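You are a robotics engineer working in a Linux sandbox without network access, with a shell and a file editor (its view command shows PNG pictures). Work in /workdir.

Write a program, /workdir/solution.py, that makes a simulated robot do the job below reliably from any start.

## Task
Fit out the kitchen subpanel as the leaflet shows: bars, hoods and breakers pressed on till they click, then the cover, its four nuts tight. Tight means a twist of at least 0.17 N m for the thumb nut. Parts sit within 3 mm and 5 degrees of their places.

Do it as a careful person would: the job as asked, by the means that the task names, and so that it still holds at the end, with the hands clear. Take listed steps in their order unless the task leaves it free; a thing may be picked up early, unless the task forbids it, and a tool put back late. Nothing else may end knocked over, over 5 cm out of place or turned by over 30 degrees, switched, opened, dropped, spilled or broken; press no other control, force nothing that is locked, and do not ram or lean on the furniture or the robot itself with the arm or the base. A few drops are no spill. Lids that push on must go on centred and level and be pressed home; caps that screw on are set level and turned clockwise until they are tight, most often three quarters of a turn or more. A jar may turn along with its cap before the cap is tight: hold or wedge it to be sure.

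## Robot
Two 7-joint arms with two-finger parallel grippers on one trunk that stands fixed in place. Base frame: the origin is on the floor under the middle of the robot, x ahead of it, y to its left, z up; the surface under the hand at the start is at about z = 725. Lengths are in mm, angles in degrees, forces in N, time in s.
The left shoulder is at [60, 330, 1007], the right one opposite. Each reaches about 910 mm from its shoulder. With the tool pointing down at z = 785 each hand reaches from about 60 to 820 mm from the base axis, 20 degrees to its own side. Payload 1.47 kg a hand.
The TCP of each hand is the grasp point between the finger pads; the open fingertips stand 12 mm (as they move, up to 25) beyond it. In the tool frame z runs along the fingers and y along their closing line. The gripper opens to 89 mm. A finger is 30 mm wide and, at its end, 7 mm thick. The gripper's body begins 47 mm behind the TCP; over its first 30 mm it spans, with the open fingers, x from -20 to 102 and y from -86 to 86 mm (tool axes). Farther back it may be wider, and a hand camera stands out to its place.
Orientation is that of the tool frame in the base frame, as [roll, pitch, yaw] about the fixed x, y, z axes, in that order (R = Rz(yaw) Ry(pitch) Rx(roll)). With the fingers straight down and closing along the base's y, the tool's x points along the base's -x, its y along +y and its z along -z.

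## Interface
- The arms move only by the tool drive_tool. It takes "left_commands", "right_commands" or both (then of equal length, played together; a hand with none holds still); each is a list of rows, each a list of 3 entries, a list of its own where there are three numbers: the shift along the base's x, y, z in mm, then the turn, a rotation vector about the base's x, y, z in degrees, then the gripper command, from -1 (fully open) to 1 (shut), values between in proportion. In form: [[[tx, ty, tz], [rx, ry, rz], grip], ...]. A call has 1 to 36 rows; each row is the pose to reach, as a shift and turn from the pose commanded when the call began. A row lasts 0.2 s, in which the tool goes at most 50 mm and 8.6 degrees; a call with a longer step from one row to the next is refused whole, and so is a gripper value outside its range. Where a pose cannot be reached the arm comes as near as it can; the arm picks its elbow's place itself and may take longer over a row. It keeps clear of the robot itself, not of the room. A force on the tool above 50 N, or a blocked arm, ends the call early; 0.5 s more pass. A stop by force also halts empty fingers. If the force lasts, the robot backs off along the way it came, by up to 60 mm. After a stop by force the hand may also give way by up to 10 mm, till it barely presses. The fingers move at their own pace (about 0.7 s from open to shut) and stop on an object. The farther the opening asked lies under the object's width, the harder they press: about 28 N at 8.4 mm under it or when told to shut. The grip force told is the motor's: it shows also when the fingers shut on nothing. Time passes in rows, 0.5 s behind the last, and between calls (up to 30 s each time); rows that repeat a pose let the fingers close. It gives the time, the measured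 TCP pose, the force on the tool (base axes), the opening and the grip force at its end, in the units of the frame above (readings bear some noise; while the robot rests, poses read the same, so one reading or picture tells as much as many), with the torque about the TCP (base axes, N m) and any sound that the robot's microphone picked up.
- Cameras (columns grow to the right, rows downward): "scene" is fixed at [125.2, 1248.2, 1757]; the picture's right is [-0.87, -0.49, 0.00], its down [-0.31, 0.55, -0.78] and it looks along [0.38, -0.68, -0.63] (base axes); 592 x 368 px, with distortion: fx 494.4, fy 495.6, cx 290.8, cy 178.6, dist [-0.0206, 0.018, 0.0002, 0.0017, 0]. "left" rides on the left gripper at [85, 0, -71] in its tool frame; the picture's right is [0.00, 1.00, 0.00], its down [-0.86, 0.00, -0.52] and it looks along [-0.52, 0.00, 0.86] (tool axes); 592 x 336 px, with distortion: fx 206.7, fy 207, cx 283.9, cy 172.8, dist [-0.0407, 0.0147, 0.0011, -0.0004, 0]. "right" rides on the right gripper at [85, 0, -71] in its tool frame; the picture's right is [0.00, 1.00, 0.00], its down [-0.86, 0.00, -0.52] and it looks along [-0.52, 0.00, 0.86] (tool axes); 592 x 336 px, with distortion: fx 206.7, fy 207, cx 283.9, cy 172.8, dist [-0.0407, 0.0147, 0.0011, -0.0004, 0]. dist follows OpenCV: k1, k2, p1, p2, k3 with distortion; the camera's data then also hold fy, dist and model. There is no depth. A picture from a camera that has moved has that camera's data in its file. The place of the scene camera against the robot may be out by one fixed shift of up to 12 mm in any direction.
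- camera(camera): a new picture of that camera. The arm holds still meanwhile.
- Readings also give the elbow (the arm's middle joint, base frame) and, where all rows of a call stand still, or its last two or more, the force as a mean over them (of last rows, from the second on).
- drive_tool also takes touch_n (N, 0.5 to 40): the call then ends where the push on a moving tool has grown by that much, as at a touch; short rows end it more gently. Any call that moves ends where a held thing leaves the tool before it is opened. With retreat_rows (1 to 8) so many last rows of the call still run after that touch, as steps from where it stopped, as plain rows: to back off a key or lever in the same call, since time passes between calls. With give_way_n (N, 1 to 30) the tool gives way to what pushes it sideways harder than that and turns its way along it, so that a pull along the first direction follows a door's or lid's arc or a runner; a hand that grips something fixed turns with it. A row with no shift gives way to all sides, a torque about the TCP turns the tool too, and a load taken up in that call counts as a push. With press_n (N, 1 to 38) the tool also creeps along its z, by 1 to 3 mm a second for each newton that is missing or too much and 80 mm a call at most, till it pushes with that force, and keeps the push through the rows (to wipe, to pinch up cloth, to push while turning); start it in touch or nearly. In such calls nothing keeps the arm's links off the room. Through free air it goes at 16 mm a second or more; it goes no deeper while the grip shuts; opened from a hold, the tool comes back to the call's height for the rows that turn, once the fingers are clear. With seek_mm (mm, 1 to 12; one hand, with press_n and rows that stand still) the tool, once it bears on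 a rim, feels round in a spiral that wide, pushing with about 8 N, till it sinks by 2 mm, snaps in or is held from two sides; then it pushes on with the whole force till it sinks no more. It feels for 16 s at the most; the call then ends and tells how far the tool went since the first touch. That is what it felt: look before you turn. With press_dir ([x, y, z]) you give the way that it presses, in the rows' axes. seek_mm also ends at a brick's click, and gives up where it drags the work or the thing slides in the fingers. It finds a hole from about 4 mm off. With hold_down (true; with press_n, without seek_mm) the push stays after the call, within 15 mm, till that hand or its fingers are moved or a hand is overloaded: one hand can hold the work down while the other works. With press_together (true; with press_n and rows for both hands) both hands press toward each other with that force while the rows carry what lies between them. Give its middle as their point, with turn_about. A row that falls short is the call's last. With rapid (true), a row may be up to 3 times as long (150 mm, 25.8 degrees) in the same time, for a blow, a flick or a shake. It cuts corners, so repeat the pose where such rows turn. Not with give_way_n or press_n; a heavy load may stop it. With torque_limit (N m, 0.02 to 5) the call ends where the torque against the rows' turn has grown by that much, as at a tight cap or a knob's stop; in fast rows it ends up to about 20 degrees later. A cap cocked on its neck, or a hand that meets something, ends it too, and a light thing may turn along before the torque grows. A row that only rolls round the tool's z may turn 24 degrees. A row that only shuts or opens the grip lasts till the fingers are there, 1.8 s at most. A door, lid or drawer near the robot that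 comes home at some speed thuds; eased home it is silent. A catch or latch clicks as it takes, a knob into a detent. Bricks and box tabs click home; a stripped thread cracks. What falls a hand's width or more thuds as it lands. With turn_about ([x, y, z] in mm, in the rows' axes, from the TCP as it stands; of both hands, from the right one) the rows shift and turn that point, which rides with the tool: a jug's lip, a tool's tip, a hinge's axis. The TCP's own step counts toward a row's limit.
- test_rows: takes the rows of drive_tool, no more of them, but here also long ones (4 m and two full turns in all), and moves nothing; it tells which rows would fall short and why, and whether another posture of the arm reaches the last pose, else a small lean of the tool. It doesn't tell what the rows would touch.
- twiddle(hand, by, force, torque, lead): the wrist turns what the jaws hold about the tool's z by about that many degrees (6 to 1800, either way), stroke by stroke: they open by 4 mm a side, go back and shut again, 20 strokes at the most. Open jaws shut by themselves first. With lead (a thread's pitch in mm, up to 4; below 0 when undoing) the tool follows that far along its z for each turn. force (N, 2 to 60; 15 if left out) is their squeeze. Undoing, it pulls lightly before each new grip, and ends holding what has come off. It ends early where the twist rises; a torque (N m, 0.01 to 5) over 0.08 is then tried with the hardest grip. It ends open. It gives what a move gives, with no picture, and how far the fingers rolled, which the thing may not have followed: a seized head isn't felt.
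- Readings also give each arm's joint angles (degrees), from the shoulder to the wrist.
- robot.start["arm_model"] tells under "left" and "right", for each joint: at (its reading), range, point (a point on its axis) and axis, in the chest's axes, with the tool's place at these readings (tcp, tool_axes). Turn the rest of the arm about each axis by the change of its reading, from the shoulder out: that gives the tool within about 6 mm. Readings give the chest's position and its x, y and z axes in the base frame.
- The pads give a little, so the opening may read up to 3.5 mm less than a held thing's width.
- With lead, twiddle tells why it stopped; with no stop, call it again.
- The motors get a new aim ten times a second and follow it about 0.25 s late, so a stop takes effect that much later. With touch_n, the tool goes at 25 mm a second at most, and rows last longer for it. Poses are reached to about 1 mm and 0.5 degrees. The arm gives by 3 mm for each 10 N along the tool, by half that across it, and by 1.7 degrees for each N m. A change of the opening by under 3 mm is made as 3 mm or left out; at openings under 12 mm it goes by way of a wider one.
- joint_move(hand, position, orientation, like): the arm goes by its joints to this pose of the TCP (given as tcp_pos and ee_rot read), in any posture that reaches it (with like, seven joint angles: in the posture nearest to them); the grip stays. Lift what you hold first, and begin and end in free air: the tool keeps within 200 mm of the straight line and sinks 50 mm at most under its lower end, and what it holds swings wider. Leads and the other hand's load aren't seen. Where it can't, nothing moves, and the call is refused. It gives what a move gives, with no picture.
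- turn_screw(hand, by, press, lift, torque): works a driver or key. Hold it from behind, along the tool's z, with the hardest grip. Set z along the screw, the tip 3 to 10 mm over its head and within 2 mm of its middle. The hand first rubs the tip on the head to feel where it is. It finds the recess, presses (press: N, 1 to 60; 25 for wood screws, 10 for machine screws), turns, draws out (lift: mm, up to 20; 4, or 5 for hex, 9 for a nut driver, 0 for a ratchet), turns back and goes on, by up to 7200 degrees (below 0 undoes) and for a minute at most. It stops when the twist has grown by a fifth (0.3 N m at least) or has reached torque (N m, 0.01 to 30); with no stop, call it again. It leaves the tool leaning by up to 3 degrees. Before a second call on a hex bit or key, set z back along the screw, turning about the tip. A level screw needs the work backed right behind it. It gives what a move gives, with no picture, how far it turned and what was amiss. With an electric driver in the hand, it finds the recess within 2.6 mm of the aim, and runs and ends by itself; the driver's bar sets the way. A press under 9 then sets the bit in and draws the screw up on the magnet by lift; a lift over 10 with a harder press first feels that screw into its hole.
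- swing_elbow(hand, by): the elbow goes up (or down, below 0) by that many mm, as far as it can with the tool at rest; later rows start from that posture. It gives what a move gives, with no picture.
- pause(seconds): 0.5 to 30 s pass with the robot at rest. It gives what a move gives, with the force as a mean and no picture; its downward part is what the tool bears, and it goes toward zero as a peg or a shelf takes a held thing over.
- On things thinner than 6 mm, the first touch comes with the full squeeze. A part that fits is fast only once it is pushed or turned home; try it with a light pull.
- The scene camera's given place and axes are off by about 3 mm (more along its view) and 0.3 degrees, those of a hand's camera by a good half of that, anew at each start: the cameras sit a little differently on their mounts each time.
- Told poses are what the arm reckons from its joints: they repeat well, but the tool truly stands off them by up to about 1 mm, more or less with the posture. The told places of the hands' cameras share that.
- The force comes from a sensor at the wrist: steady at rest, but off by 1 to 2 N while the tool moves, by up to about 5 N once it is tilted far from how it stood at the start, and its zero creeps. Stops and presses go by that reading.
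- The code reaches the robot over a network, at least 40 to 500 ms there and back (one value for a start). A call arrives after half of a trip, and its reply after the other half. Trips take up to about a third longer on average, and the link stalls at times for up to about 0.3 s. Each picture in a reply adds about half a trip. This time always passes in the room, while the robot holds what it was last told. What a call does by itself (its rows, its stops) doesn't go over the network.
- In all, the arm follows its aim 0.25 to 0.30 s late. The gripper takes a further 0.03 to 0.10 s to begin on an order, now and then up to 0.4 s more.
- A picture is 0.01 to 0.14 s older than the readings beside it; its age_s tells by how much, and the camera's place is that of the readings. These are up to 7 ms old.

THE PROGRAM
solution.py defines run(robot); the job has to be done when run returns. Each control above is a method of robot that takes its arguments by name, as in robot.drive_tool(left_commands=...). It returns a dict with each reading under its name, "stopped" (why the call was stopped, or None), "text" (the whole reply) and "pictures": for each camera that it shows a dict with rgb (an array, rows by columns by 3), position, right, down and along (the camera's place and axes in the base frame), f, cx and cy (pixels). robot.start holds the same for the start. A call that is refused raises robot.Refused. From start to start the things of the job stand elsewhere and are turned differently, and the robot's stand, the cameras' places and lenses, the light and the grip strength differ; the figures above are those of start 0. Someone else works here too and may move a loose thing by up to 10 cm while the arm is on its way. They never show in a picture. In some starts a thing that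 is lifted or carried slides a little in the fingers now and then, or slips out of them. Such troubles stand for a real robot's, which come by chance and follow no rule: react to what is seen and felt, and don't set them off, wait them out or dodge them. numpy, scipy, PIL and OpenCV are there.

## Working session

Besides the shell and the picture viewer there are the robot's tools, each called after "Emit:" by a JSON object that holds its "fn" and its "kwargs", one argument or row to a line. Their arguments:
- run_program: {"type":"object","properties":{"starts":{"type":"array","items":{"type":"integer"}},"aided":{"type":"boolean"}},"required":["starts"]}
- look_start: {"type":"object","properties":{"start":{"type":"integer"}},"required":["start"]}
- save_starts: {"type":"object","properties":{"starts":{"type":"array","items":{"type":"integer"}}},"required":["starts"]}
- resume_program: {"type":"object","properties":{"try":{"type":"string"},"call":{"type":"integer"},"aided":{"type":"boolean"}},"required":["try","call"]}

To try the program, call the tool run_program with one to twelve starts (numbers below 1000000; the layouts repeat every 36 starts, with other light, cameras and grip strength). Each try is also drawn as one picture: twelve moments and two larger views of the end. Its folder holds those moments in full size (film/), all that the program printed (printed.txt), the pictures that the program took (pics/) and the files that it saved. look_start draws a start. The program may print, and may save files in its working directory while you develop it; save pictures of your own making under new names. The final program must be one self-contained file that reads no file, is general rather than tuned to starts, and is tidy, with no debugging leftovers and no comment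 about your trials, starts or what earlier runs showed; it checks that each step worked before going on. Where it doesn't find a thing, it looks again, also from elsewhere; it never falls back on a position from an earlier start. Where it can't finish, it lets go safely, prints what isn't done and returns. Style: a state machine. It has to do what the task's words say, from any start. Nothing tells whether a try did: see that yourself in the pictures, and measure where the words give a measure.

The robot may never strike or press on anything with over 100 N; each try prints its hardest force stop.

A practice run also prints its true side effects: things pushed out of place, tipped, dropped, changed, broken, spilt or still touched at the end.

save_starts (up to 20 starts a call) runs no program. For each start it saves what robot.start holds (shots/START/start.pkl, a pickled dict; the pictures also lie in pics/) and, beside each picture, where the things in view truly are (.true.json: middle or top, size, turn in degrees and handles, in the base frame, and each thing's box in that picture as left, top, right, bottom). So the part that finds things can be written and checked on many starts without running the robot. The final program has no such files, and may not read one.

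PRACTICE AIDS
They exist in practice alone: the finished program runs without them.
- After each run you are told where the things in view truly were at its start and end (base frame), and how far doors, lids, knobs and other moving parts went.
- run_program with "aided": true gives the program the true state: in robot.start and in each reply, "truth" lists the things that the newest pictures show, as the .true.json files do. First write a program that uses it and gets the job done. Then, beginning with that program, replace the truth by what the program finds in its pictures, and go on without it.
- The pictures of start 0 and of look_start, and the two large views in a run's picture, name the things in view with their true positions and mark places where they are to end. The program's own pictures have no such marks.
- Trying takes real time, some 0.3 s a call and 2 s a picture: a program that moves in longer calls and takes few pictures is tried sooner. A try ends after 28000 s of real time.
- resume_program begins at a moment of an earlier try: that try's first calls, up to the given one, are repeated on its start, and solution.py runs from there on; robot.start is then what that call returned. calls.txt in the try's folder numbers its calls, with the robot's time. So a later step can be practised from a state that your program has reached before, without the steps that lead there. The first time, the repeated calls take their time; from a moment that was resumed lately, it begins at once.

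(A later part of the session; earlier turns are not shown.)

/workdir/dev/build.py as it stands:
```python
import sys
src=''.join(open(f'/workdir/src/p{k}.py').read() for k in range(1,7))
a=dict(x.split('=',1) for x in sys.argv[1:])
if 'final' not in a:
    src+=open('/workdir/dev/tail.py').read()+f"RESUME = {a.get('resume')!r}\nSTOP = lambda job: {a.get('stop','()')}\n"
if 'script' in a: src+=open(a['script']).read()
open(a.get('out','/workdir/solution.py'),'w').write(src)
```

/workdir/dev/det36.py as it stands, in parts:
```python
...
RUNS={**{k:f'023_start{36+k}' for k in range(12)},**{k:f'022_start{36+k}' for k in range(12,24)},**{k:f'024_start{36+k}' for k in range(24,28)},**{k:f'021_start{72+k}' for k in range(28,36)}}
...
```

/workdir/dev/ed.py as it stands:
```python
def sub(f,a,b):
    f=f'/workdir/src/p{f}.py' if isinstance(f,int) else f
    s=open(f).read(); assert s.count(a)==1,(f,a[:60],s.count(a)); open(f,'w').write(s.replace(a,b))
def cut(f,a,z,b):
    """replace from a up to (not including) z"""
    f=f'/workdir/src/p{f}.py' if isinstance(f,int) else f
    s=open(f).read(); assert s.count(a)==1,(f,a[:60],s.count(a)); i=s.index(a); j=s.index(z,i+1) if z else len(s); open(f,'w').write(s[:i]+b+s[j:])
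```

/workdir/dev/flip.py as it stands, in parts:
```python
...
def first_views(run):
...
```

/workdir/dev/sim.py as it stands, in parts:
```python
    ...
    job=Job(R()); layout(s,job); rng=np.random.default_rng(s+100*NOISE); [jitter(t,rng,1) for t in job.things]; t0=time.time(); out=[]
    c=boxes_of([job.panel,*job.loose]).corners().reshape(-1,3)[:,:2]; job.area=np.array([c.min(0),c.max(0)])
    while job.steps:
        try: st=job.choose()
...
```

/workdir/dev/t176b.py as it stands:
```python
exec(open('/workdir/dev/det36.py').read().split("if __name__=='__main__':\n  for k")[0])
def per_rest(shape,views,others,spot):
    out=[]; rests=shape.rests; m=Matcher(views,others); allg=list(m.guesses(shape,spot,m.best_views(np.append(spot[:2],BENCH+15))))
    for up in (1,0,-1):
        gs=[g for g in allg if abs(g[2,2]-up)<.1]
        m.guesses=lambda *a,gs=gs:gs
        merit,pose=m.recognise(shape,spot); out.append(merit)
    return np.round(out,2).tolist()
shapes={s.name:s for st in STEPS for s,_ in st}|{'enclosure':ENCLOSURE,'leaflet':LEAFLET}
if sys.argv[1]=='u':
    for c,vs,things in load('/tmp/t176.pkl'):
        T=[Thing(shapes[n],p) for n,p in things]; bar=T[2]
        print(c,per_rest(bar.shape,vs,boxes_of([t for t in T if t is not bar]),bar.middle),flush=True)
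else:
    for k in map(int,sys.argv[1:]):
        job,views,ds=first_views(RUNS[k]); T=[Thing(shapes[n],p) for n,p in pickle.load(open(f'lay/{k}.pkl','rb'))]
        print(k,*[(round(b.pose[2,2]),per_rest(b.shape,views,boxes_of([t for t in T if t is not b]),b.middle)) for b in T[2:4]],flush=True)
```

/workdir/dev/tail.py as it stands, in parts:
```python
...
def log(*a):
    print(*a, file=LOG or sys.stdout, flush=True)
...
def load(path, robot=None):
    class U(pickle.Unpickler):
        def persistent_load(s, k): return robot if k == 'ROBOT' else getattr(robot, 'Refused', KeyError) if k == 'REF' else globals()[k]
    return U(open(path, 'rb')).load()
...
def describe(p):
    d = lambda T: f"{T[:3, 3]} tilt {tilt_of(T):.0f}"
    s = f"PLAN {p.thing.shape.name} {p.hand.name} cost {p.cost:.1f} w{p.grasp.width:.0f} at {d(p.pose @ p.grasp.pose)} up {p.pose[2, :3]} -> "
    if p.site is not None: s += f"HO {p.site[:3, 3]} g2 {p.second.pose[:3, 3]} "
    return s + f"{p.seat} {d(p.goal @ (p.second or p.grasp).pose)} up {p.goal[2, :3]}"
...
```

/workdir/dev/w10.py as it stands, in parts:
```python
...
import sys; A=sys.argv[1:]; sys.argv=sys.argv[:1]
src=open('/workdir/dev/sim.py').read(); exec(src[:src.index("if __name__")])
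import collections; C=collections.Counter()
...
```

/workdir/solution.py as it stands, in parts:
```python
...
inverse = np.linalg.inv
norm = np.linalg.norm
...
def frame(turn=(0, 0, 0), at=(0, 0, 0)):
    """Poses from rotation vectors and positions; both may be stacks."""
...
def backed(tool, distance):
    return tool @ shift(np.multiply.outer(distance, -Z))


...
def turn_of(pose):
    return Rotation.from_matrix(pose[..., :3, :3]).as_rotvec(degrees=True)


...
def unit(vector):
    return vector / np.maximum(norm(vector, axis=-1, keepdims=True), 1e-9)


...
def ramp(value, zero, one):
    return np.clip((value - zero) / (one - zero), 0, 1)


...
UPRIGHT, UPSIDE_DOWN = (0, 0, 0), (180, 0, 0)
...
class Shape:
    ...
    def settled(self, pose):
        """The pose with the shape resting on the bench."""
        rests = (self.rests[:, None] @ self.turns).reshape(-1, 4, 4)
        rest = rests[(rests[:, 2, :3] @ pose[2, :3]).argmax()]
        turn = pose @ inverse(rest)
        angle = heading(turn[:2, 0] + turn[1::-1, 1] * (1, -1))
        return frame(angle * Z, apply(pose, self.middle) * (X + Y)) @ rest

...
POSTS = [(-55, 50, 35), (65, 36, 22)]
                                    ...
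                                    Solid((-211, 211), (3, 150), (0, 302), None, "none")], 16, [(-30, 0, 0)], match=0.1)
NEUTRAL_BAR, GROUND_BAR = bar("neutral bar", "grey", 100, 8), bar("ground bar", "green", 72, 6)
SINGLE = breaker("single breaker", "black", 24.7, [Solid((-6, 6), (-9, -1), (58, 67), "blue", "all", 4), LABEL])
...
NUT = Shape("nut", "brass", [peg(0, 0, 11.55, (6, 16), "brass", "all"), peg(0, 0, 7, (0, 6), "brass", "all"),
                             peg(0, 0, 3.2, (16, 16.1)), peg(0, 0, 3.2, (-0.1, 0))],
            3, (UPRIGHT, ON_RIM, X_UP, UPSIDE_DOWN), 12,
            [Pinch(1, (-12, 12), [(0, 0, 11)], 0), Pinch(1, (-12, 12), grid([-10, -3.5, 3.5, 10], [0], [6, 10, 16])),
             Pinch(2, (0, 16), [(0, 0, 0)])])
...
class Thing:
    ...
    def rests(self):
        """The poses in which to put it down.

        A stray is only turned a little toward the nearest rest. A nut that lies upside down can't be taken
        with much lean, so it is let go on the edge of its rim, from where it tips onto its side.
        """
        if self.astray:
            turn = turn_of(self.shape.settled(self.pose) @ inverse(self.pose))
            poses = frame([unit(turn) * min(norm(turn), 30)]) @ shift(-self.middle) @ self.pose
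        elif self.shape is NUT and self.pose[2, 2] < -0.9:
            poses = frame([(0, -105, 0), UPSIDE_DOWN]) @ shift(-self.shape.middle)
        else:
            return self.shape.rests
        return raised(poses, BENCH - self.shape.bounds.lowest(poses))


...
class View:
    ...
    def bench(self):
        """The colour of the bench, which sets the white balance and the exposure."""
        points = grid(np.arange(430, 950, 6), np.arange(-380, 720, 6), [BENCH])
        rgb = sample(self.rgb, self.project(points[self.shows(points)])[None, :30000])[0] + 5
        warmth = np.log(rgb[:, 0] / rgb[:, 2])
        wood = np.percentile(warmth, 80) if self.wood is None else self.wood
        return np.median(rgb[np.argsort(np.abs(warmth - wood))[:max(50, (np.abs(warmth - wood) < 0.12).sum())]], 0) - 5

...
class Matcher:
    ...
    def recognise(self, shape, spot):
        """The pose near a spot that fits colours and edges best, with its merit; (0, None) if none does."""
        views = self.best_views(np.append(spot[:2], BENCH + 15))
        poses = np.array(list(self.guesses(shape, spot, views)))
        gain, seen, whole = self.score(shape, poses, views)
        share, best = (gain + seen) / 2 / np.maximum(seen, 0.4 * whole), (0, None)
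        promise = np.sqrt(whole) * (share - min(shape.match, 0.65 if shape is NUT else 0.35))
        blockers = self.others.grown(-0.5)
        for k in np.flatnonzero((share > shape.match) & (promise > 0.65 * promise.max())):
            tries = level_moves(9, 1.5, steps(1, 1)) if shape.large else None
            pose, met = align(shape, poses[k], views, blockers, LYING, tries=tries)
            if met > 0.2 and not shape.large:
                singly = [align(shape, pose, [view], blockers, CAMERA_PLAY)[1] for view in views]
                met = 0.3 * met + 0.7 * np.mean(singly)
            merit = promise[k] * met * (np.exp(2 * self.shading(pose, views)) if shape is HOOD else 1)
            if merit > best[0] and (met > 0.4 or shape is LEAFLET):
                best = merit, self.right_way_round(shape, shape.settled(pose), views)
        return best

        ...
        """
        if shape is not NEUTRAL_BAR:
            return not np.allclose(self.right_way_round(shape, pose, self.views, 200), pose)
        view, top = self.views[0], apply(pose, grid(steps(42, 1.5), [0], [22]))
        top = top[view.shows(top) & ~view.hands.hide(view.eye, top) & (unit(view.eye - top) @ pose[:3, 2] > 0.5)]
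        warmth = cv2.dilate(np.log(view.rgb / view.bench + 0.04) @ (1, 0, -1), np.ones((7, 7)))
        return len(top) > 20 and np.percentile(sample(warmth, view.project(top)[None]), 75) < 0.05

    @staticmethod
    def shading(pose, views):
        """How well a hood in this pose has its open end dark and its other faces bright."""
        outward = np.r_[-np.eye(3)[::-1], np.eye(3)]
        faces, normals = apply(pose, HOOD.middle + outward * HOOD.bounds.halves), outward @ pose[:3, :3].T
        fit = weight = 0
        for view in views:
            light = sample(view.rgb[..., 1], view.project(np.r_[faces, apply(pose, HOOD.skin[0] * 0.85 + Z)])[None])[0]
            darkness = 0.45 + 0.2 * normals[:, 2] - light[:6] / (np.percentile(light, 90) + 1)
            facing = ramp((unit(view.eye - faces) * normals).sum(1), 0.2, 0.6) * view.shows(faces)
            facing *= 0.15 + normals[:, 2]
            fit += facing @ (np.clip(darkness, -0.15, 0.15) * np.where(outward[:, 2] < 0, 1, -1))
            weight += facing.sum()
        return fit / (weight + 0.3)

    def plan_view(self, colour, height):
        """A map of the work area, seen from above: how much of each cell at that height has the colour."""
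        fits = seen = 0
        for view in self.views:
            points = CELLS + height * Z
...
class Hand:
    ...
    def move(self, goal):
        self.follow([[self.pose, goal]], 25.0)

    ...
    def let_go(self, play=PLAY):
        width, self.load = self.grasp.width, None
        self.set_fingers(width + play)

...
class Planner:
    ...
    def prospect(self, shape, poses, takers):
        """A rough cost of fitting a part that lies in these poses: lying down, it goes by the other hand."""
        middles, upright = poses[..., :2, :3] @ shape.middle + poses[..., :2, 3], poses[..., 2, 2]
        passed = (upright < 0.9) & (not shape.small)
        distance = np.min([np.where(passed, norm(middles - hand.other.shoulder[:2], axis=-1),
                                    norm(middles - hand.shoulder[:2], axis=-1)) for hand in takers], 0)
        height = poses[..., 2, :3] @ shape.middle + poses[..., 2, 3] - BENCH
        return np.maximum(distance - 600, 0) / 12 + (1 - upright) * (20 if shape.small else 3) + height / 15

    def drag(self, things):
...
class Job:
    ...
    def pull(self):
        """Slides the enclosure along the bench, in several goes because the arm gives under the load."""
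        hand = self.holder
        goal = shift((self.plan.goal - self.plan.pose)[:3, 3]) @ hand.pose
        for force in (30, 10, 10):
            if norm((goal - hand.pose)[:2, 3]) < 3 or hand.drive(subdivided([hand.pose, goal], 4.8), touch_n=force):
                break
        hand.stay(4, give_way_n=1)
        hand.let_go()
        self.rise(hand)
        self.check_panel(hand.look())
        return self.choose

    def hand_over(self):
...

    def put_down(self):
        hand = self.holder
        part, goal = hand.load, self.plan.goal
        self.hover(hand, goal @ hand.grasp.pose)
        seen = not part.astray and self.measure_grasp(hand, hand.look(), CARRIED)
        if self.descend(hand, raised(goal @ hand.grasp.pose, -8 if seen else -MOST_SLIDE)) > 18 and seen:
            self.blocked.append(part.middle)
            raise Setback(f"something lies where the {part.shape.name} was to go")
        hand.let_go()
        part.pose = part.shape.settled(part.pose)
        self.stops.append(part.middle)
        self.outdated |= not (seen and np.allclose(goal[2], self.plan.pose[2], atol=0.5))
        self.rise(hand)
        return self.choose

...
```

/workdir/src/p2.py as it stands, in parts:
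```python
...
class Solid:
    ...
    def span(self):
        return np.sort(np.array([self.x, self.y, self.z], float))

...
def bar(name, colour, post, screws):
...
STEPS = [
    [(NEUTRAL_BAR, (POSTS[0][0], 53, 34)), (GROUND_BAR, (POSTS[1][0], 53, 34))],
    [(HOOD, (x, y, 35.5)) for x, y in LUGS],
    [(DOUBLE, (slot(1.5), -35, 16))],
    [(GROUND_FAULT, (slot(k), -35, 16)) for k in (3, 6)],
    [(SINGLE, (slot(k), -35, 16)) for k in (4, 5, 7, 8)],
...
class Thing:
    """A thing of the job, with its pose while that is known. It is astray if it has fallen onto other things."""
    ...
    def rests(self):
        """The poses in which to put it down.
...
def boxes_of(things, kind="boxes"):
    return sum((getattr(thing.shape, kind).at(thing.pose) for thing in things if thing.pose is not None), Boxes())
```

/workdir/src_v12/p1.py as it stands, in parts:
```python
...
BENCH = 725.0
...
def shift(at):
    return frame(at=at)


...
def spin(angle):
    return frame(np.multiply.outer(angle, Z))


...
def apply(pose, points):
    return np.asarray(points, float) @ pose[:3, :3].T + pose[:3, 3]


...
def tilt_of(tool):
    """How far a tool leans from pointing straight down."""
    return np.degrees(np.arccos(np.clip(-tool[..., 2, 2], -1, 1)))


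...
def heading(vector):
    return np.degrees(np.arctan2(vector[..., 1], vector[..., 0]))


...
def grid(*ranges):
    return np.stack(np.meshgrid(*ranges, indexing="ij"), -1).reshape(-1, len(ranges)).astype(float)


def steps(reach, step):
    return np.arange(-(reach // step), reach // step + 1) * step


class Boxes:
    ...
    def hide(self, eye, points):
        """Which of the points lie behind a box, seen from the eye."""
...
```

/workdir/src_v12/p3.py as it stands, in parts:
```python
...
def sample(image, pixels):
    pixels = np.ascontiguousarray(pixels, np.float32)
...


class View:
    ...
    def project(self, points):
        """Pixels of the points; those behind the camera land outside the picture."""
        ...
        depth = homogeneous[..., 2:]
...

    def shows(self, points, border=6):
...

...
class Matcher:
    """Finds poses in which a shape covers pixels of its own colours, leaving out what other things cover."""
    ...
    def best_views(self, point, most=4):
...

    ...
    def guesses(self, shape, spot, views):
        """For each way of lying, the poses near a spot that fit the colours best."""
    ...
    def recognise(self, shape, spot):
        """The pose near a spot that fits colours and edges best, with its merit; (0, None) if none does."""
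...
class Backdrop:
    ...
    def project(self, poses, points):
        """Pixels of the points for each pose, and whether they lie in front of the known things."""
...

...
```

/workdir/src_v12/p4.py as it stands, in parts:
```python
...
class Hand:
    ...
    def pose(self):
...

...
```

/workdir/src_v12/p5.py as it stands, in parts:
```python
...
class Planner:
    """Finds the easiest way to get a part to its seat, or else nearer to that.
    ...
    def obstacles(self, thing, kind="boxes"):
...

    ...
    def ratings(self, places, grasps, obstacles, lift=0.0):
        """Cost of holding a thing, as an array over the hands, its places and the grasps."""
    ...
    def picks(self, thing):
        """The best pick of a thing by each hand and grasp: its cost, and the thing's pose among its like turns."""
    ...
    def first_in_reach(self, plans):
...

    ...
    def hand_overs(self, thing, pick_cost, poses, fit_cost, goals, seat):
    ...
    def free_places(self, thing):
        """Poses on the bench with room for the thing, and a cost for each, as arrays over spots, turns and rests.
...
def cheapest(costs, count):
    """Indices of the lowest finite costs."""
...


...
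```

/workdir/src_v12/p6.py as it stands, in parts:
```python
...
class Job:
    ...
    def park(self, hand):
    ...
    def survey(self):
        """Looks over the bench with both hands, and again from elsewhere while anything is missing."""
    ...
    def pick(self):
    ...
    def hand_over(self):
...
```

```bash
cd /workdir && export OMP_NUM_THREADS=1 OPENBLAS_NUM_THREADS=1 && cat > dev/t176c.py <<'E'
exec(open('/workdir/dev/t176b.py').read().split("if sys.argv[1]=='u'")[0])
def holes(shape,pose,views):
    pins=shape.solids[-1].span[0].mean(); r=[]
    for view in views:
        spots=apply(pose,grid([-pins,pins],[0],[0])[:,None]+grid(steps(2,2),steps(2,2),[0])).reshape(-1,3)
        line=apply(pose,grid(steps(pins-8,3),[0],[0]))
        pts=np.r_[spots,line]
        if view.shows(pts).all() and not view.hands.hide(view.eye,pts).any():
            g=sample(view.rgb[...,1],view.project(pts)[None])[0]
            r.append(g[:18].reshape(2,9).min(1).max()/np.median(g[18:]))
    return r
def test(shape,views,others,spot):
    m=Matcher(views,others); bv=m.best_views(np.append(spot[:2],BENCH+15)); gs=[g for g in m.guesses(shape,spot,bv) if g[2,2]<-.9]
    m.guesses=lambda *a:gs; merit,pose=m.recognise(shape,spot)
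    return None if pose is None else np.round(holes(shape,pose,bv),2).tolist()
if sys.argv[1]=='u':
    for c,vs,things in load('/tmp/t176.pkl'):
        T=[Thing(shapes[n],p) for n,p in things]; bar=T[2]
        print(c,test(bar.shape,vs,boxes_of([t for t in T if t is not bar]),bar.middle),flush=True)
else:
    for k in map(int,sys.argv[1:]):
        job,views,ds=first_views(RUNS[k]); T=[Thing(shapes[n],p) for n,p in pickle.load(open(f'lay/{k}.pkl','rb'))]
        print(k,*[test(b.shape,views,boxes_of([t for t in T if t is not b]),b.middle) for b in T[2:4]],flush=True)
E
python3 dev/t176c.py u; (timeout 500 python3 dev/t176c.py $(seq 0 17) > /tmp/a.txt &); timeout 500 python3 dev/t176c.py $(seq 18 35) > /tmp/b.txt; sleep 8; cat /tmp/a.txt /tmp/b.txt
cat > dev/simu.py <<'E'
src=open('/workdir/dev/sim.py').read()
src=src.replace("    c=boxes_of([job.panel","""    for t in job.loose[:2]:
        m=t.middle; t.pose=shift(m*(X+Y))@spin(heading(t.pose[:3,0]))@t.shape.rests[2]
    job.steps=job.steps[:2]+job.steps[-2:]; job.steps[1:]=[list(s) for s in STEPS[1:]]
    c=boxes_of([job.panel""").replace("while job.steps:","while len(job.steps)>6:")
exec(src)
E
timeout 200 python3 dev/simu.py 0 1 2 32 -v | cut -c1-250
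```

```text
40 [0.3400000035762787, 0.5, 0.38999998569488525]
216 [0.4000000059604645, 0.44999998807907104, 0.4300000071525574, 0.3499999940395355]
264 [0.4000000059604645, 0.4000000059604645, 0.3799999952316284, 0.3499999940395355]
317 [0.44999998807907104, 0.4699999988079071, 0.33000001311302185, 0.3499999940395355]
423 [0.4699999988079071, 0.4000000059604645, 0.3700000047683716]
471 [0.3499999940395355, 0.49000000953674316, 0.5099999904632568]
0 [1.0, 0.9900000095367432, 0.9800000190734863] None
1 [1.0, 0.9800000190734863, 0.9800000190734863, 0.9700000286102295] None
2 [0.8799999952316284, 0.9800000190734863, 0.9900000095367432, 0.7200000286102295] None
3 [1.0, 1.0, 0.8799999952316284] [0.9599999785423279, 0.9700000286102295]
4 None None
5 [0.9599999785423279, 0.9200000166893005, 0.8999999761581421] [1.0, 0.9700000286102295, 0.9900000095367432, 1.0]
6 [0.9800000190734863, 0.8399999737739563, 1.0, 1.0] None
7 None [0.9700000286102295, 1.0099999904632568, 0.9700000286102295]
8 [0.9900000095367432, 1.0099999904632568] [0.9800000190734863, 0.9900000095367432]
9 None [0.8700000047683716, 0.9800000190734863, 0.800000011920929, 0.7699999809265137]
10 [0.9900000095367432, 0.9800000190734863] [1.0, 0.9900000095367432, 0.9599999785423279, 1.0]
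11 [1.0800000429153442, 0.8700000047683716, 0.8899999856948853] None
12 [0.9900000095367432, 1.0, 1.0099999904632568, 0.9599999785423279] None
13 [1.0099999904632568, 0.8700000047683716, 0.6200000047683716] None
14 [0.9700000286102295, 0.9900000095367432, 0.8299999833106995] None
15 [1.0099999904632568, 1.0099999904632568, 1.0399999618530273, 0.9800000190734863] None
16 [0.9700000286102295, 1.0, 0.9599999785423279] None
17 [1.0199999809265137, 0.9300000071525574, 1.0] None
18 [0.9599999785423279, 0.9200000166893005, 0.8399999737739563] [0.9700000286102295, 1.0199999809265137, 0.9900000095367432]
19 [1.0, 1.0, 1.0199999809265137, 1.0] [0.9900000095367432, 0.9700000286102295, 0.9700000286102295, 0.9900000095367432]
20 [0.9900000095367432, 0.9700000286102295, 1.0] [0.9900000095367432, 1.0, 1.0099999904632568, 1.0199999809265137]
21 [1.0, 0.9900000095367432, 0.9900000095367432] None
22 [0.8600000143051147, 0.7799999713897705, 0.8399999737739563] [1.0, 0.9900000095367432, 1.0099999904632568, 1.0]
23 [0.800000011920929, 0.8100000023841858] [1.0099999904632568, 1.0, 0.9900000095367432, 0.9700000286102295]
24 [0.8399999737739563, 0.7300000190734863, 0.7200000286102295] [0.9900000095367432, 0.9900000095367432, 0.9700000286102295, 1.0199999809265137]
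25 [0.9700000286102295, 0.9700000286102295, 0.9900000095367432] None
26 [0.9800000190734863, 1.0199999809265137, 0.9800000190734863] [1.0099999904632568, 1.0, 0.9800000190734863, 0.9900000095367432]
27 [0.9900000095367432, 0.9200000166893005, 1.0] [1.0, 1.0299999713897705]
28 [0.9599999785423279, 1.0, 1.0299999713897705] [1.0399999618530273, 1.0099999904632568]
29 [0.9800000190734863, 1.0] None
30 [1.0199999809265137, 0.9800000190734863, 1.0, 1.0099999904632568] [0.9900000095367432, 0.9900000095367432, 1.0, 0.9900000095367432]
31 [1.0, 1.0099999904632568, 0.9800000190734863] [0.9800000190734863, 0.9900000095367432, 0.9700000286102295, 0.9900000095367432]
32 [1.0299999713897705, 1.0, 0.8700000047683716, 0.8399999737739563] [0.9900000095367432, 1.0, 0.9800000190734863]
33 [1.0199999809265137, 0.9800000190734863, 1.0099999904632568, 1.0099999904632568] None
34 [0.8299999833106995, 0.9599999785423279, 1.0, 0.8199999928474426] [0.9700000286102295, 1.0, 0.949999988079071, 0.9900000095367432]
35 [1.0, 1.0, 0.8100000023841858] None
PLAN neutral bar right cost 9.6 w18 at [487.1  89.8 757. ] tilt 0 up [ 0.  0. -1.] -> None [ 635.7 -206.4  757. ] tilt 0 up [ 0.  0. -1.]
PLAN neutral bar right cost 11.3 w18 at [ 635.7 -206.4  757. ] tilt 0 up [ 0. -0. -1.] -> None [475.7  73.6 757. ] tilt 0 up [ 0.  0. -1.]
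PLAN neutral bar right cost 13.6 w18 at [475.7  73.6 757. ] tilt 0 up [ 0.  0. -1.] -> None [ 635.7 -206.4  757. ] tilt 0 up [ 0.  0. -1.]
PLAN neutral bar right cost 11.4 w18 at [ 635.7 -206.4  757. ] tilt 0 up [ 0.  0. -1.] -> None [495.7  13.6 757. ] tilt 0 up [ 0.  0. -1.]
PLAN neutral bar right cost 14.3 w18 at [495.7  13.6 757. ] tilt 0 up [ 0. -0. -1.] -> None [ 695.7 -206.4  757. ] tilt 0 up [ 0.  0. -1.]
PLAN neutral bar right cost 12.3 w18 at [ 695.7 -206.4  757. ] tilt 0 up [ 0. -0. -1.] -> None [435.7 113.6 757. ] tilt 0 up [ 0.  0. -1.]
PLAN neutral bar right cost 14.7 w18 at [435.7 113.6 757. ] tilt 0 up [ 0.  0. -1.] -> None [ 475.7 -306.4  757. ] tilt 0 up [ 0.  0. -1.]
PLAN neutral bar left cost 14.4 w18 at [ 461.3 -298.1  756.4] tilt 15 up [ 0. -0. -1.] -> None [539.1  -6.4 756.4] tilt 15 up [ 0.  0. -1.]
PLAN neutral bar left cost 16.2 w18 at [513.7  -6.4 757. ] tilt 0 up [ 0. -0. -1.] -> None [ 435.7 -164.4  757. ] tilt 0 up [ 0.  0. -1.]
PLAN neutral bar left cost 15.1 w18 at [ 435.7 -164.4  757. ] tilt 0 up [ 0.  0. -1.] -> None [535.7 -24.4 757. ] tilt 0 up [ 0.  0. -1.]
PLAN neutral bar right cost 16.0 w18 at [535.7 -24.4 757. ] tilt 0 up [ 0. -0. -1.] -> None [435.7  75.6 757. ] tilt 0 up [ 0.  0. -1.]
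PLAN neutral bar left cost 15.5 w18 at [435.7  38.2 756.4] tilt 15 up [ 0. -0. -1.] -> None [ 435.7 -261.8  756.4] tilt 15 up [ 0.  0. -1.]
PLAN neutral bar left cost 16.6 w18 at [ 435.7 -273.8  756.4] tilt 15 up [ 0.  0. -1.] -> None [475.7  66.2 756.4] tilt 15 up [ 0.  0. -1.]
PLAN neutral bar right cost 16.4 w18 at [475.7  73.6 757. ] tilt 0 up [ 0. -0. -1.] -> None [ 675.7 -146.4  757. ] tilt 0 up [ 0.  0. -1.]
PLAN neutral bar right cost 16.2 w18 at [ 675.7 -146.4  757. ] tilt 0 up [ 0.  0. -1.] -> None [495.7  13.6 757. ] tilt 0 up [ 0.  0. -1.]
PLAN neutral bar right cost 17.8 w18 at [495.7  13.6 757. ] tilt 0 up [ 0. -0. -1.] -> None [ 635.7 -206.4  757. ] tilt 0 up [ 0.  0. -1.]
PLAN neutral bar right cost 16.2 w18 at [ 635.7 -206.4  757. ] tilt 0 up [ 0. -0. -1.] -> None [435.7 113.6 757. ] tilt 0 up [ 0.  0. -1.]
PLAN neutral bar left cost 16.8 w18 at [435.7 101.6 757. ] tilt 0 up [ 0. -0. -1.] -> None [626.1 -32.4 757. ] tilt 0 up [ 0.  0. -1.]
PLAN neutral bar right cost 19.2 w18 at [652.1 -47.4 757. ] tilt 0 up [ 0. -0. -1.] -> None [535.7 -24.4 757. ] tilt 0 up [ 0.  0. -1.]
PLAN neutral bar left cost 18.8 w18 at [535.7 -24.4 757. ] tilt 0 up [ 0. -0. -1.] -> None [634.7 -30.1 757. ] tilt 0 up [ 0.  0. -1.]
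PLAN neutral bar left cost 17.4 w18 at [634.7 -30.1 757. ] tilt 0 up [ 0. -0. -1.] -> None [513.7  -6.4 757. ] tilt 0 up [ 0.  0. -1.]
PLAN neutral bar right cost 18.1 w18 at [539.1  -6.4 756.4] tilt 15 up [ 0. -0. -1.] -> None [475.7 136.9 756.4] tilt 15 up [ 0.  0. -1.]
PLAN neutral bar right cost 17.6 w18 at [475.7 153.6 757. ] tilt 0 up [ 0. -0. -1.] -> None [435.7  33.6 757. ] tilt 0 up [ 0.  0. -1.]
PLAN neutral bar right cost 18.1 w18 at [435.7  33.6 757. ] tilt 0 up [ 0.  0. -1.] -> None [ 695.7 -206.4  757. ] tilt 0 up [ 0.  0. -1.]
PLAN neutral bar right cost 18.0 w18 at [ 695.7 -206.4  757. ] tilt 0 up [ 0.  0. -1.] -> None [ 475.7 -306.4  757. ] tilt 0 up [ 0.  0. -1.]
0 21s [nbr10] [nbr11] [nbr14] [nbr11] [nbr14] [nbr12] [nbr15] [nbl14] [nbl16] [nbl15] [nbr16] [nbl15] [nbl17] [nbr16] [nbr16] [nbr18] [nbr16] [nbl17] [nbr19] [nbl19] [nbl17] [nbr18] [nbr18] [nbr18] [nbr18] GIVEUP
PLAN neutral bar right cost 11.9 w18 at [505.9  -6.5 757. ] tilt 0 up [ 0. -0. -1.] -> None [ 635.4 -119.5  757. ] tilt 0 up [ 0.  0. -1.]
PLAN neutral bar right cost 11.7 w18 at [ 635.4 -119.5  757. ] tilt 0 up [ 0. -0. -1.] -> None [575.4 -99.5 757. ] tilt 0 up [ 0.  0. -1.]
PLAN neutral bar right cost 13.8 w18 at [575.4 -99.5 757. ] tilt 0 up [ 0.  0. -1.] -> None [455.4 -19.5 757. ] tilt 0 up [ 0.  0. -1.]
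PLAN neutral bar right cost 14.5 w18 at [455.4 -19.5 757. ] tilt 0 up [ 0.  0. -1.] -> None [ 535.4 -139.5  757. ] tilt 0 up [ 0.  0. -1.]
PLAN neutral bar right cost 13.7 w18 at [ 535.4 -139.5  757. ] tilt 0 up [ 0. -0. -1.] -> None [495.4  20.5 757. ] tilt 0 up [ 0.  0. -1.]
PLAN neutral bar right cost 15.0 w18 at [495.4  20.5 757. ] tilt 0 up [ 0.  0. -1.] -> None [675.4 -79.5 757. ] tilt 0 up [ 0.  0. -1.]
PLAN neutral bar right cost 12.4 w18 at [675.4 -79.5 757. ] tilt 0 up [ 0. -0. -1.] -> None [515.4 -39.5 757. ] tilt 0 up [ 0.  0. -1.]
PLAN neutral bar left cost 15.6 w18 at [515.4 -39.5 757. ] tilt 0 up [ 0.  0. -1.] -> None [ 475.4 -199.5  757. ] tilt 0 up [ 0.  0. -1.]
PLAN neutral bar right cost 15.3 w18 at [ 475.4 -199.5  757. ] tilt 0 up [ 0.  0. -1.] -> None [ 675.4 -159.5  757. ] tilt 0 up [ 0.  0. -1.]
PLAN neutral bar right cost 15.7 w18 at [ 675.4 -159.5  757. ] tilt 0 up [ 0.  0. -1.] -> None [ 635.4 -119.5  757. ] tilt 0 up [ 0.  0. -1.]
PLAN neutral bar right cost 15.7 w18 at [ 635.4 -119.5  757. ] tilt 0 up [ 0. -0. -1.] -> None [575.4 -99.5 757. ] tilt 0 up [ 0.  0. -1.]
PLAN neutral bar right cost 17.8 w18 at [575.4 -99.5 757. ] tilt 0 up [ 0.  0. -1.] -> None [455.4 -19.5 757. ] tilt 0 up [ 0.  0. -1.]
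PLAN neutral bar right cost 18.5 w18 at [455.4 -19.5 757. ] tilt 0 up [ 0.  0. -1.] -> None [ 535.4 -139.5  757. ] tilt 0 up [ 0.  0. -1.]
PLAN neutral bar right cost 17.7 w18 at [ 535.4 -139.5  757. ] tilt 0 up [ 0. -0. -1.] -> None [495.4  20.5 757. ] tilt 0 up [ 0.  0. -1.]
PLAN neutral bar right cost 18.4 w18 at [491.4  18.2 756.4] tilt 15 up [ 0.  0. -1.] -> None [675.4 -24.1 756.4] tilt 15 up [ 0.  0. -1.]
PLAN neutral bar left cost 17.3 w18 at [675.4  -2.8 756.4] tilt 15 up [ 0. -0. -1.] -> None [507.1 -25.  756.4] tilt 15 up [ 0.  0. -1.]
PLAN neutral bar left cost 18.5 w18 at [515.4 -39.5 757. ] tilt 0 up [ 0.  0. -1.] -> None [655.4  40.5 757. ] tilt 0 up [ 0.  0. -1.]
PLAN neutral bar left cost 19.8 w18 at [655.4  40.5 757. ] tilt 0 up [ 0. -0. -1.] -> None [575.4 -99.5 757. ] tilt 0 up [ 0.  0. -1.]
PLAN neutral bar right cost 19.5 w18 at [575.4 -99.5 757. ] tilt 0 up [ 0. -0. -1.] -> None [ 475.4 -199.5  757. ] tilt 0 up [ 0.  0. -1.]
PLAN neutral bar right cost 18.7 w18 at [ 475.4 -199.5  757. ] tilt 0 up [ 0. -0. -1.] -> None [ 715.4 -119.5  757. ] tilt 0 up [ 0.  0. -1.]
PLAN neutral bar right cost 19.6 w18 at [ 715.4 -119.5  757. ] tilt 0 up [ 0.  0. -1.] -> None [ 715.4 -199.5  757. ] tilt 0 up [ 0.  0. -1.]
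PLAN neutral bar right cost 18.7 w18 at [ 715.4 -199.5  757. ] tilt 0 up [ 0. -0. -1.] -> None [ 675.4 -159.5  757. ] tilt 0 up [ 0.  0. -1.]
PLAN neutral bar right cost 19.7 w18 at [ 675.4 -159.5  757. ] tilt 0 up [ 0.  0. -1.] -> None [ 635.4 -119.5  757. ] tilt 0 up [ 0.  0. -1.]
PLAN neutral bar right cost 20.1 w18 at [ 635.4 -119.5  757. ] tilt 0 up [ 0.  0. -1.] -> None [515.4  20.5 757. ] tilt 0 up [ 0.  0. -1.]
PLAN neutral bar right cost 19.0 w18 at [515.4  20.5 757. ] tilt 0 up [ 0.  0. -1.] -> None [675.4 -79.5 757. ] tilt 0 up [ 0.  0. -1.]
1 18s [nbr12] [nbr12] [nbr14] [nbr15] [nbr14] [nbr15] [nbr12] [nbl16] [nbr15] [nbr16] [nbr16] [nbr18] [nbr19] [nbr18] [nbr18] [nbl17] [nbl18] [nbl20] [nbr20] [nbr19] [nbr20] [nbr19] [nbr20] [nbr20] [nbr19] GIVEUP
PLAN neutral bar right cost 9.9 w18 at [511.9 104.1 757. ] tilt 0 up [ 0.  0. -1.] -> None [ 543.2 -109.3  757. ] tilt 0 up [ 0.  0. -1.]
PLAN neutral bar right cost 11.8 w18 at [ 543.2 -109.3  757. ] tilt 0 up [ 0. -0. -1.] -> None [ 503.2 -309.3  757. ] tilt 0 up [ 0.  0. -1.]
PLAN neutral bar left cost 21.9 w18 at [ 443.5 -309.3  756.7] tilt 45 up [ 0.  0. -1.] -> HO [ 520.  -209.9  867.3] g2 [ 6.5  0.  31.1] (-55, 53, 34) [656.6  92.1 790.1] tilt 15 up [0. 0. 1.]
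PLAN ground bar left cost 10.8 w18 at [586.7 390.6 757. ] tilt 0 up [ 0. -0. -1.] -> None [ 543.2 -129.3  757. ] tilt 0 up [ 0.  0. -1.]
PLAN ground bar right cost 29.2 w72 at [ 538.7 -137.1  754.5] tilt 30 up [ 0.  0. -1.] -> None [424.2 130.7 749.4] tilt 60 up [0. 1. 0.]
PLAN ground bar right cost 9.2 w72 at [439.7 130.7 747.9] tilt 0 up [ 0. -1.  0.] -> HO [516.3 103.6 862.6] g2 [-0.  0. 32.] (65, 53, 34) [652.6 218.5 791. ] tilt 0 up [0. 0. 1.]
2 5s [nbr10] [nbr12] NB>l22 [gbl11] [gbr29] GB>r9
PLAN neutral bar left cost 10.6 w18 at [460.8 234.7 757. ] tilt 0 up [ 0.  0. -1.] -> None [593.3 -78.3 757. ] tilt 0 up [ 0.  0. -1.]
PLAN neutral bar left cost 16.9 w18 at [593.3 -78.3 757. ] tilt 0 up [ 0.  0. -1.] -> None [ 413.3 -138.3  757. ] tilt 0 up [ 0.  0. -1.]
PLAN neutral bar right cost 12.2 w18 at [ 413.3 -138.3  757. ] tilt 0 up [ 0.  0. -1.] -> None [ 593.3 -138.3  757. ] tilt 0 up [ 0.  0. -1.]
PLAN neutral bar right cost 18.8 w18 at [ 593.3 -138.3  757. ] tilt 0 up [ 0. -0. -1.] -> None [593.3  61.7 757. ] tilt 0 up [ 0.  0. -1.]
PLAN neutral bar right cost 13.6 w18 at [593.3  61.7 757. ] tilt 0 up [ 0.  0. -1.] -> None [653.3 -58.3 757. ] tilt 0 up [ 0.  0. -1.]
PLAN neutral bar right cost 13.1 w18 at [653.3 -58.3 757. ] tilt 0 up [ 0.  0. -1.] -> None [593.3 -78.3 757. ] tilt 0 up [ 0.  0. -1.]
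PLAN neutral bar right cost 18.7 w18 at [582.9 -84.3 757. ] tilt 0 up [ 0. -0. -1.] -> None [479.3 171.3 757. ] tilt 0 up [ 0.  0. -1.]
PLAN neutral bar left cost 15.6 w18 at [479.3 171.3 757. ] tilt 0 up [ 0.  0. -1.] -> None [ 543.7 -104.3  757. ] tilt 0 up [ 0.  0. -1.]
PLAN neutral bar right cost 16.8 w18 at [ 569.7 -119.3  757. ] tilt 0 up [ 0.  0. -1.] -> None [569.7  82.7 757. ] tilt 0 up [ 0.  0. -1.]
PLAN neutral bar right cost 16.0 w18 at [569.7  82.7 757. ] tilt 0 up [ 0.  0. -1.] -> None [509.7 -57.3 757. ] tilt 0 up [ 0.  0. -1.]
PLAN neutral bar right cost 17.8 w18 at [513.7 -55.  756.4] tilt 15 up [ 0.  0. -1.] -> None [413.3 148.4 756.4] tilt 15 up [ 0.  0. -1.]
PLAN neutral bar right cost 18.9 w18 at [413.3 148.4 756.4] tilt 15 up [ 0.  0. -1.] -> None [593.3 -91.6 756.4] tilt 15 up [ 0.  0. -1.]
PLAN neutral bar right cost 19.1 w18 at [ 593.3 -150.3  757. ] tilt 0 up [ 0.  0. -1.] -> None [622.9  27.7 757. ] tilt 0 up [ 0.  0. -1.]
PLAN neutral bar right cost 18.5 w18 at [622.9  27.7 757. ] tilt 0 up [ 0.  0. -1.] -> None [642.9 -64.3 757. ] tilt 0 up [ 0.  0. -1.]
PLAN neutral bar right cost 17.1 w18 at [653.3 -58.3 757. ] tilt 0 up [ 0.  0. -1.] -> None [593.3 -78.3 757. ] tilt 0 up [ 0.  0. -1.]
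PLAN neutral bar left cost 20.2 w18 at [593.3 -78.3 757. ] tilt 0 up [ 0. -0. -1.] -> None [453.3 241.7 757. ] tilt 0 up [ 0.  0. -1.]
PLAN neutral bar left cost 19.9 w18 at [463.7 235.7 757. ] tilt 0 up [ 0. -0. -1.] -> None [ 543.7 -104.3  757. ] tilt 0 up [ 0.  0. -1.]
PLAN neutral bar right cost 20.8 w18 at [ 569.7 -119.3  757. ] tilt 0 up [ 0.  0. -1.] -> None [569.7  82.7 757. ] tilt 0 up [ 0.  0. -1.]
PLAN neutral bar right cost 20.0 w18 at [569.7  82.7 757. ] tilt 0 up [ 0. -0. -1.] -> None [509.7 -57.3 757. ] tilt 0 up [ 0.  0. -1.]
PLAN neutral bar right cost 21.8 w18 at [513.7 -55.  756.4] tilt 15 up [ 0. -0. -1.] -> None [413.3 148.4 756.4] tilt 15 up [ 0.  0. -1.]
PLAN neutral bar right cost 22.9 w18 at [413.3 148.4 756.4] tilt 15 up [ 0.  0. -1.] -> None [593.3 -91.6 756.4] tilt 15 up [ 0.  0. -1.]
PLAN neutral bar left cost 19.7 w18 at [ 593.3 -133.6  756.4] tilt 15 up [ 0.  0. -1.] -> None [689.3 -16.  756.4] tilt 15 up [ 0.  0. -1.]
PLAN neutral bar left cost 21.5 w18 at [689.3 -16.  756.4] tilt 15 up [ 0. -0. -1.] -> None [ 413.3 -133.6  756.4] tilt 15 up [ 0.  0. -1.]
PLAN neutral bar right cost 22.2 w18 at [ 413.3 -138.3  757. ] tilt 0 up [ 0. -0. -1.] -> None [653.3 -58.3 757. ] tilt 0 up [ 0.  0. -1.]
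PLAN neutral bar right cost 21.1 w18 at [653.3 -58.3 757. ] tilt 0 up [ 0.  0. -1.] -> None [593.3 -78.3 757. ] tilt 0 up [ 0.  0. -1.]
32 18s [nbl11] [nbl17] [nbr12] [nbr19] [nbr14] [nbr13] [nbr19] [nbl16] [nbr17] [nbr16] [nbr18] [nbr19] [nbr19] [nbr19] [nbr17] [nbl20] [nbl20] [nbr21] [nbr20] [nbr22] [nbr23] [nbl20] [nbl22] [nbr22] [nbr21] GIVEUP
```

```bash
cd /workdir && export OMP_NUM_THREADS=1 OPENBLAS_NUM_THREADS=1 && PYTHONPATH=dev python3 - <<'E'
from ed import *
sub(2,'''NEUTRAL_BAR, GROUND_BAR = bar(''','''BARS = NEUTRAL_BAR, GROUND_BAR = bar(''')
cut(2,'''        A stray is only turned a little toward the nearest rest.''','''        else:
            return self.shape.rests''','''        A stray is only turned a little toward the nearest rest. A nut or a bar that lies upside down can't be
        righted in one go, so it is let go on an edge, from where it tips onto its side.
        """
        if self.astray:
            turn = turn_of(self.shape.settled(self.pose) @ inverse(self.pose))
            poses = frame([unit(turn) * min(norm(turn), 30)]) @ shift(-self.middle) @ self.pose
        elif self.shape in (NUT, *BARS) and self.pose[2, 2] < -0.9:
            poses = frame([(0, -105, 0) if self.shape is NUT else (135, 0, 0), UPSIDE_DOWN]) @ shift(-self.shape.middle)
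''')
sub(3,'''            if merit > best[0] and (met > 0.4''','''            if shape in BARS and pose[2, 2] < -0.9:
                merit *= self.pin_holes(shape, pose, views)
            if merit > best[0] and (met > 0.4''')
sub(3,'''    @staticmethod
    def shading(pose, views):''','''    @staticmethod
    def pin_holes(shape, pose, views):
        """How clearly a bar in this pose shows the two dark holes in its foot, from 0 to 1."""
        pins = POSTS[BARS.index(shape)][2]
        holes = apply(pose, grid(np.r_[steps(2, 2) - pins, steps(2, 2) + pins], steps(2, 2), [0]))
        between = apply(pose, grid(steps(pins - 8, 3), [0], [0]))
        light = [sample(view.rgb[..., 1], view.project(np.r_[holes, between])[None])[0] + 1 for view in views]
        darkness = [row[:len(holes)].reshape(2, -1).min(1).max() / np.median(row[len(holes):]) for row in light]
        return ramp(np.median(darkness), 0.9, 0.6)

    @staticmethod
    def shading(pose, views):''')
sub(5,'''        return np.maximum(distance - 600, 0) / 12 + (1 - upright) * (20 if shape.small else 3) + height / 15
''','''        lying = (1 - upright) * (20 if shape.small else 3) + 15 * ((upright < -0.9) & (shape in BARS))
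        return np.maximum(distance - 600, 0) / 12 + lying + height / 15
''')
sub(6,'''        hand.let_go()
        part.pose = part.shape.settled(part.pose)
''','''        hand.let_go()
        if abs(hand.pose[2, 1]) > 0.5:
            hand.move(backed(hand.pose, 25))
        part.pose = part.shape.settled(part.pose)
''')
sub(6,'''    def put_down(self):
''','''    def put_down(self):
        """Sets the held part on the bench. A finger that lies under it is drawn out backward."""
''')
E
python3 dev/build.py final=1; awk 'length>120' solution.py; cp final_v4.py solution.py
python3 dev/t176b.py u; (timeout 400 python3 dev/t176b.py 0 2 3 6 8 11 13 15 17 22 23 24 30 34 > /tmp/a.txt &); timeout 400 python3 dev/simu.py $(seq 0 35) | cut -c1-150; cat /tmp/a.txt
```

```text
40 [0.0, 10.11, 25.51]
216 [0.0, 10.53, 22.13]
264 [0.0, 10.1, 20.86]
317 [0.0, 0.0, 19.78]
423 [0.0, 10.43, 23.7]
471 [0.0, 11.99, 20.89]
0 5s [nbr15] NB>r13 [gbr13] GB>r10
1 2s [nbr16] NB>r12 [gbl15] GB>r9
2 2s [nbr16] NB>r11 [gbl13] GB>r9
3 3s [nbr16] NB>r11 [gbr11] GB>r9
4 3s [gbl13] [el1[-40.  50.]] [nbr18] NB>r11 [gbl10] GB>r10
5 2s [nbl14] NB>r12 [gbl12] GB>r11
6 4s [nl7] [el1[-20.  20.]] [nbr16] NB>r11 [gbr12] GB>r10
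7 2s [nbr15] NB>r12 [gbl16] GB>r9
8 2s [el1[-10.   0.]] [nbr18] NB>r11 [gbr13] GB>r10
9 2s [gbl12] [nbr18] [el1[-70.  10.]] NB>r12 [gbl12] GB>r11
10 2s [nbr13] NB>r12 [gbl12] GB>r9
11 1s [nbr18] NB>r12 GB>r23
12 2s [gbl12] [nbr20] [er1[-20.   0.]] NB>r11 GB>l17
13 2s [gbl12] [nbr16] [el1[-100.    0.]] NB>r11 GB>l11
14 1s [nbl15] NB>r13 GB>r20
15 2s [gbr12] [el1[-70.  30.]] [nbr14] NB>r11 GB>r10
16 2s [nbr15] NB>r11 [gbl13] GB>r10
17 2s [nbl16] NB>r13 [gbr12] GB>r10
18 3s [nl5] [el1[ 0. 30.]] [nbr13] NB>r11 [gbr11] GB>r10
19 6s [nl7] [hr7] [nr8] [gbl14] [el1[-100.  -20.]] [nbr22] NB>r12 GB>l13
20 2s [nbl18] NB>r12 [gbl14] GB>r9
21 4s [el1[-40. -20.]] [nbr17] [nl5] [gbl11] GB>l13 NB>r19
22 1s [nbl16] NB>r12 GB>r19
23 3s [nl5] [gbl11] [nbr17] [el1[-50.   0.]] NB>r19 GB>l17
24 1s [nbl18] [el1[-20.   0.]] NB>r12 GB>r24
25 2s [nbl16] NB>r13 [gbl13] GB>r9
26 2s [nbl16] NB>r12 [gbr14] GB>r11
27 3s [nbl16] NB>r12 [gbl16] GB>r9
28 9s [nl5] [hl6] [nr6] [nl6] [gfbl10] [el1[-110.    0.]] NB>l23 [gbl15] GB>l11
29 2s [gbl13] [el1[ 0. 30.]] [nbr14] NB>r11 [gbl11] GB>r10
30 2s [nbr14] NB>r13 [gbr11] GB>r10
31 2s [el1[-10.  40.]] [nbr16] NB>r12 [gbr12] GB>r11
32 2s [nbr16] NB>r11 [gbl16] GB>r9
33 2s [sbr7] [el1[-10.  20.]] [nbr14] NB>r12 GB>r23
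34 2s [el1[-10.  30.]] [nbl16] NB>r12 [gbl12] GB>r10
35 2s [er1[-30.  20.]] [nbr14] NB>r11 [gbr11] GB>r10
0 (0, [0.0, 16.87, 0.0]) (1, [6.93, 0.0, 0.0])
2 (0, [0.0, 18.77, 0.0]) (0, [0.0, 15.3, 0.0])
3 (0, [0.0, 18.07, 0.0]) (0, [0.0, 15.07, 0.0])
6 (0, [0.0, 15.65, 0.0]) (0, [0.0, 15.89, 0.0])
8 (0, [0.0, 16.63, 0.0]) (0, [0.0, 14.77, 0.0])
11 (1, [8.36, 7.94, 0.0]) (1, [4.3, 0.0, 0.0])
13 (1, [9.66, 6.4, 3.38]) (1, [6.21, 0.0, 0.0])
15 (0, [0.0, 17.97, 0.0]) (1, [7.37, 0.0, 0.0])
17 (0, [0.0, 15.05, 0.0]) (1, [5.5, 0.0, 0.0])
22 (1, [10.58, 0.0, 1.09]) (0, [0.0, 15.9, 0.0])
23 (1, [7.75, 6.17, 0.0]) (0, [0.0, 13.27, 0.0])
24 (1, [11.46, 6.93, 4.98]) (0, [0.0, 17.53, 0.0])
30 (0, [0.0, 15.26, 0.0]) (0, [0.0, 15.12, 0.0])
34 (1, [10.4, 7.68, 0.21]) (0, [0.0, 17.44, 0.0])
```

```bash
cd /workdir && cat > dev/y11.py <<'E'

def overturn(job, thing):
    for hand in job.hands: job.park(hand)
    P = Planner(job); shape = thing.shape
    places, cost = P.free_places(thing); places, cost = places[:, :, 2], cost[:, :, 2]
    goals = np.array([places[i] for i in cheapest(cost, 60)])
    rating = P.ratings(goals, shape.grasps, P.obstacles(thing)) + np.where(tilt_of(goals[0] @ np.array([g.pose for g in shape.grasps])) < 20, 0, np.inf)
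    job.plan = P.first_in_reach(P.hand_overs(thing, *P.picks(thing), rating.min(1), goals[rating.argmin(1)], None))
    if not job.plan: return log('!! no overturn', shape.name)
    log(describe(job.plan))
    if job.pick() == job.choose: return
    job.hand_over(); job.put_down(); log('!! overturned', shape.name)
def experiment(job, state):
    if job.hands[0].robot.start.get('t', 0) > 1: return job.survey
    job.survey()
    for thing in job.loose[:2]:
        try: overturn(job, thing)
        except Setback as e:
            log('!! while overturning', e); return job.recover
    return job.survey
E
python3 dev/build.py script=dev/y11.py 'stop=("choose",) if len(job.steps)<7 else ()'
```

```text
(no output)
```

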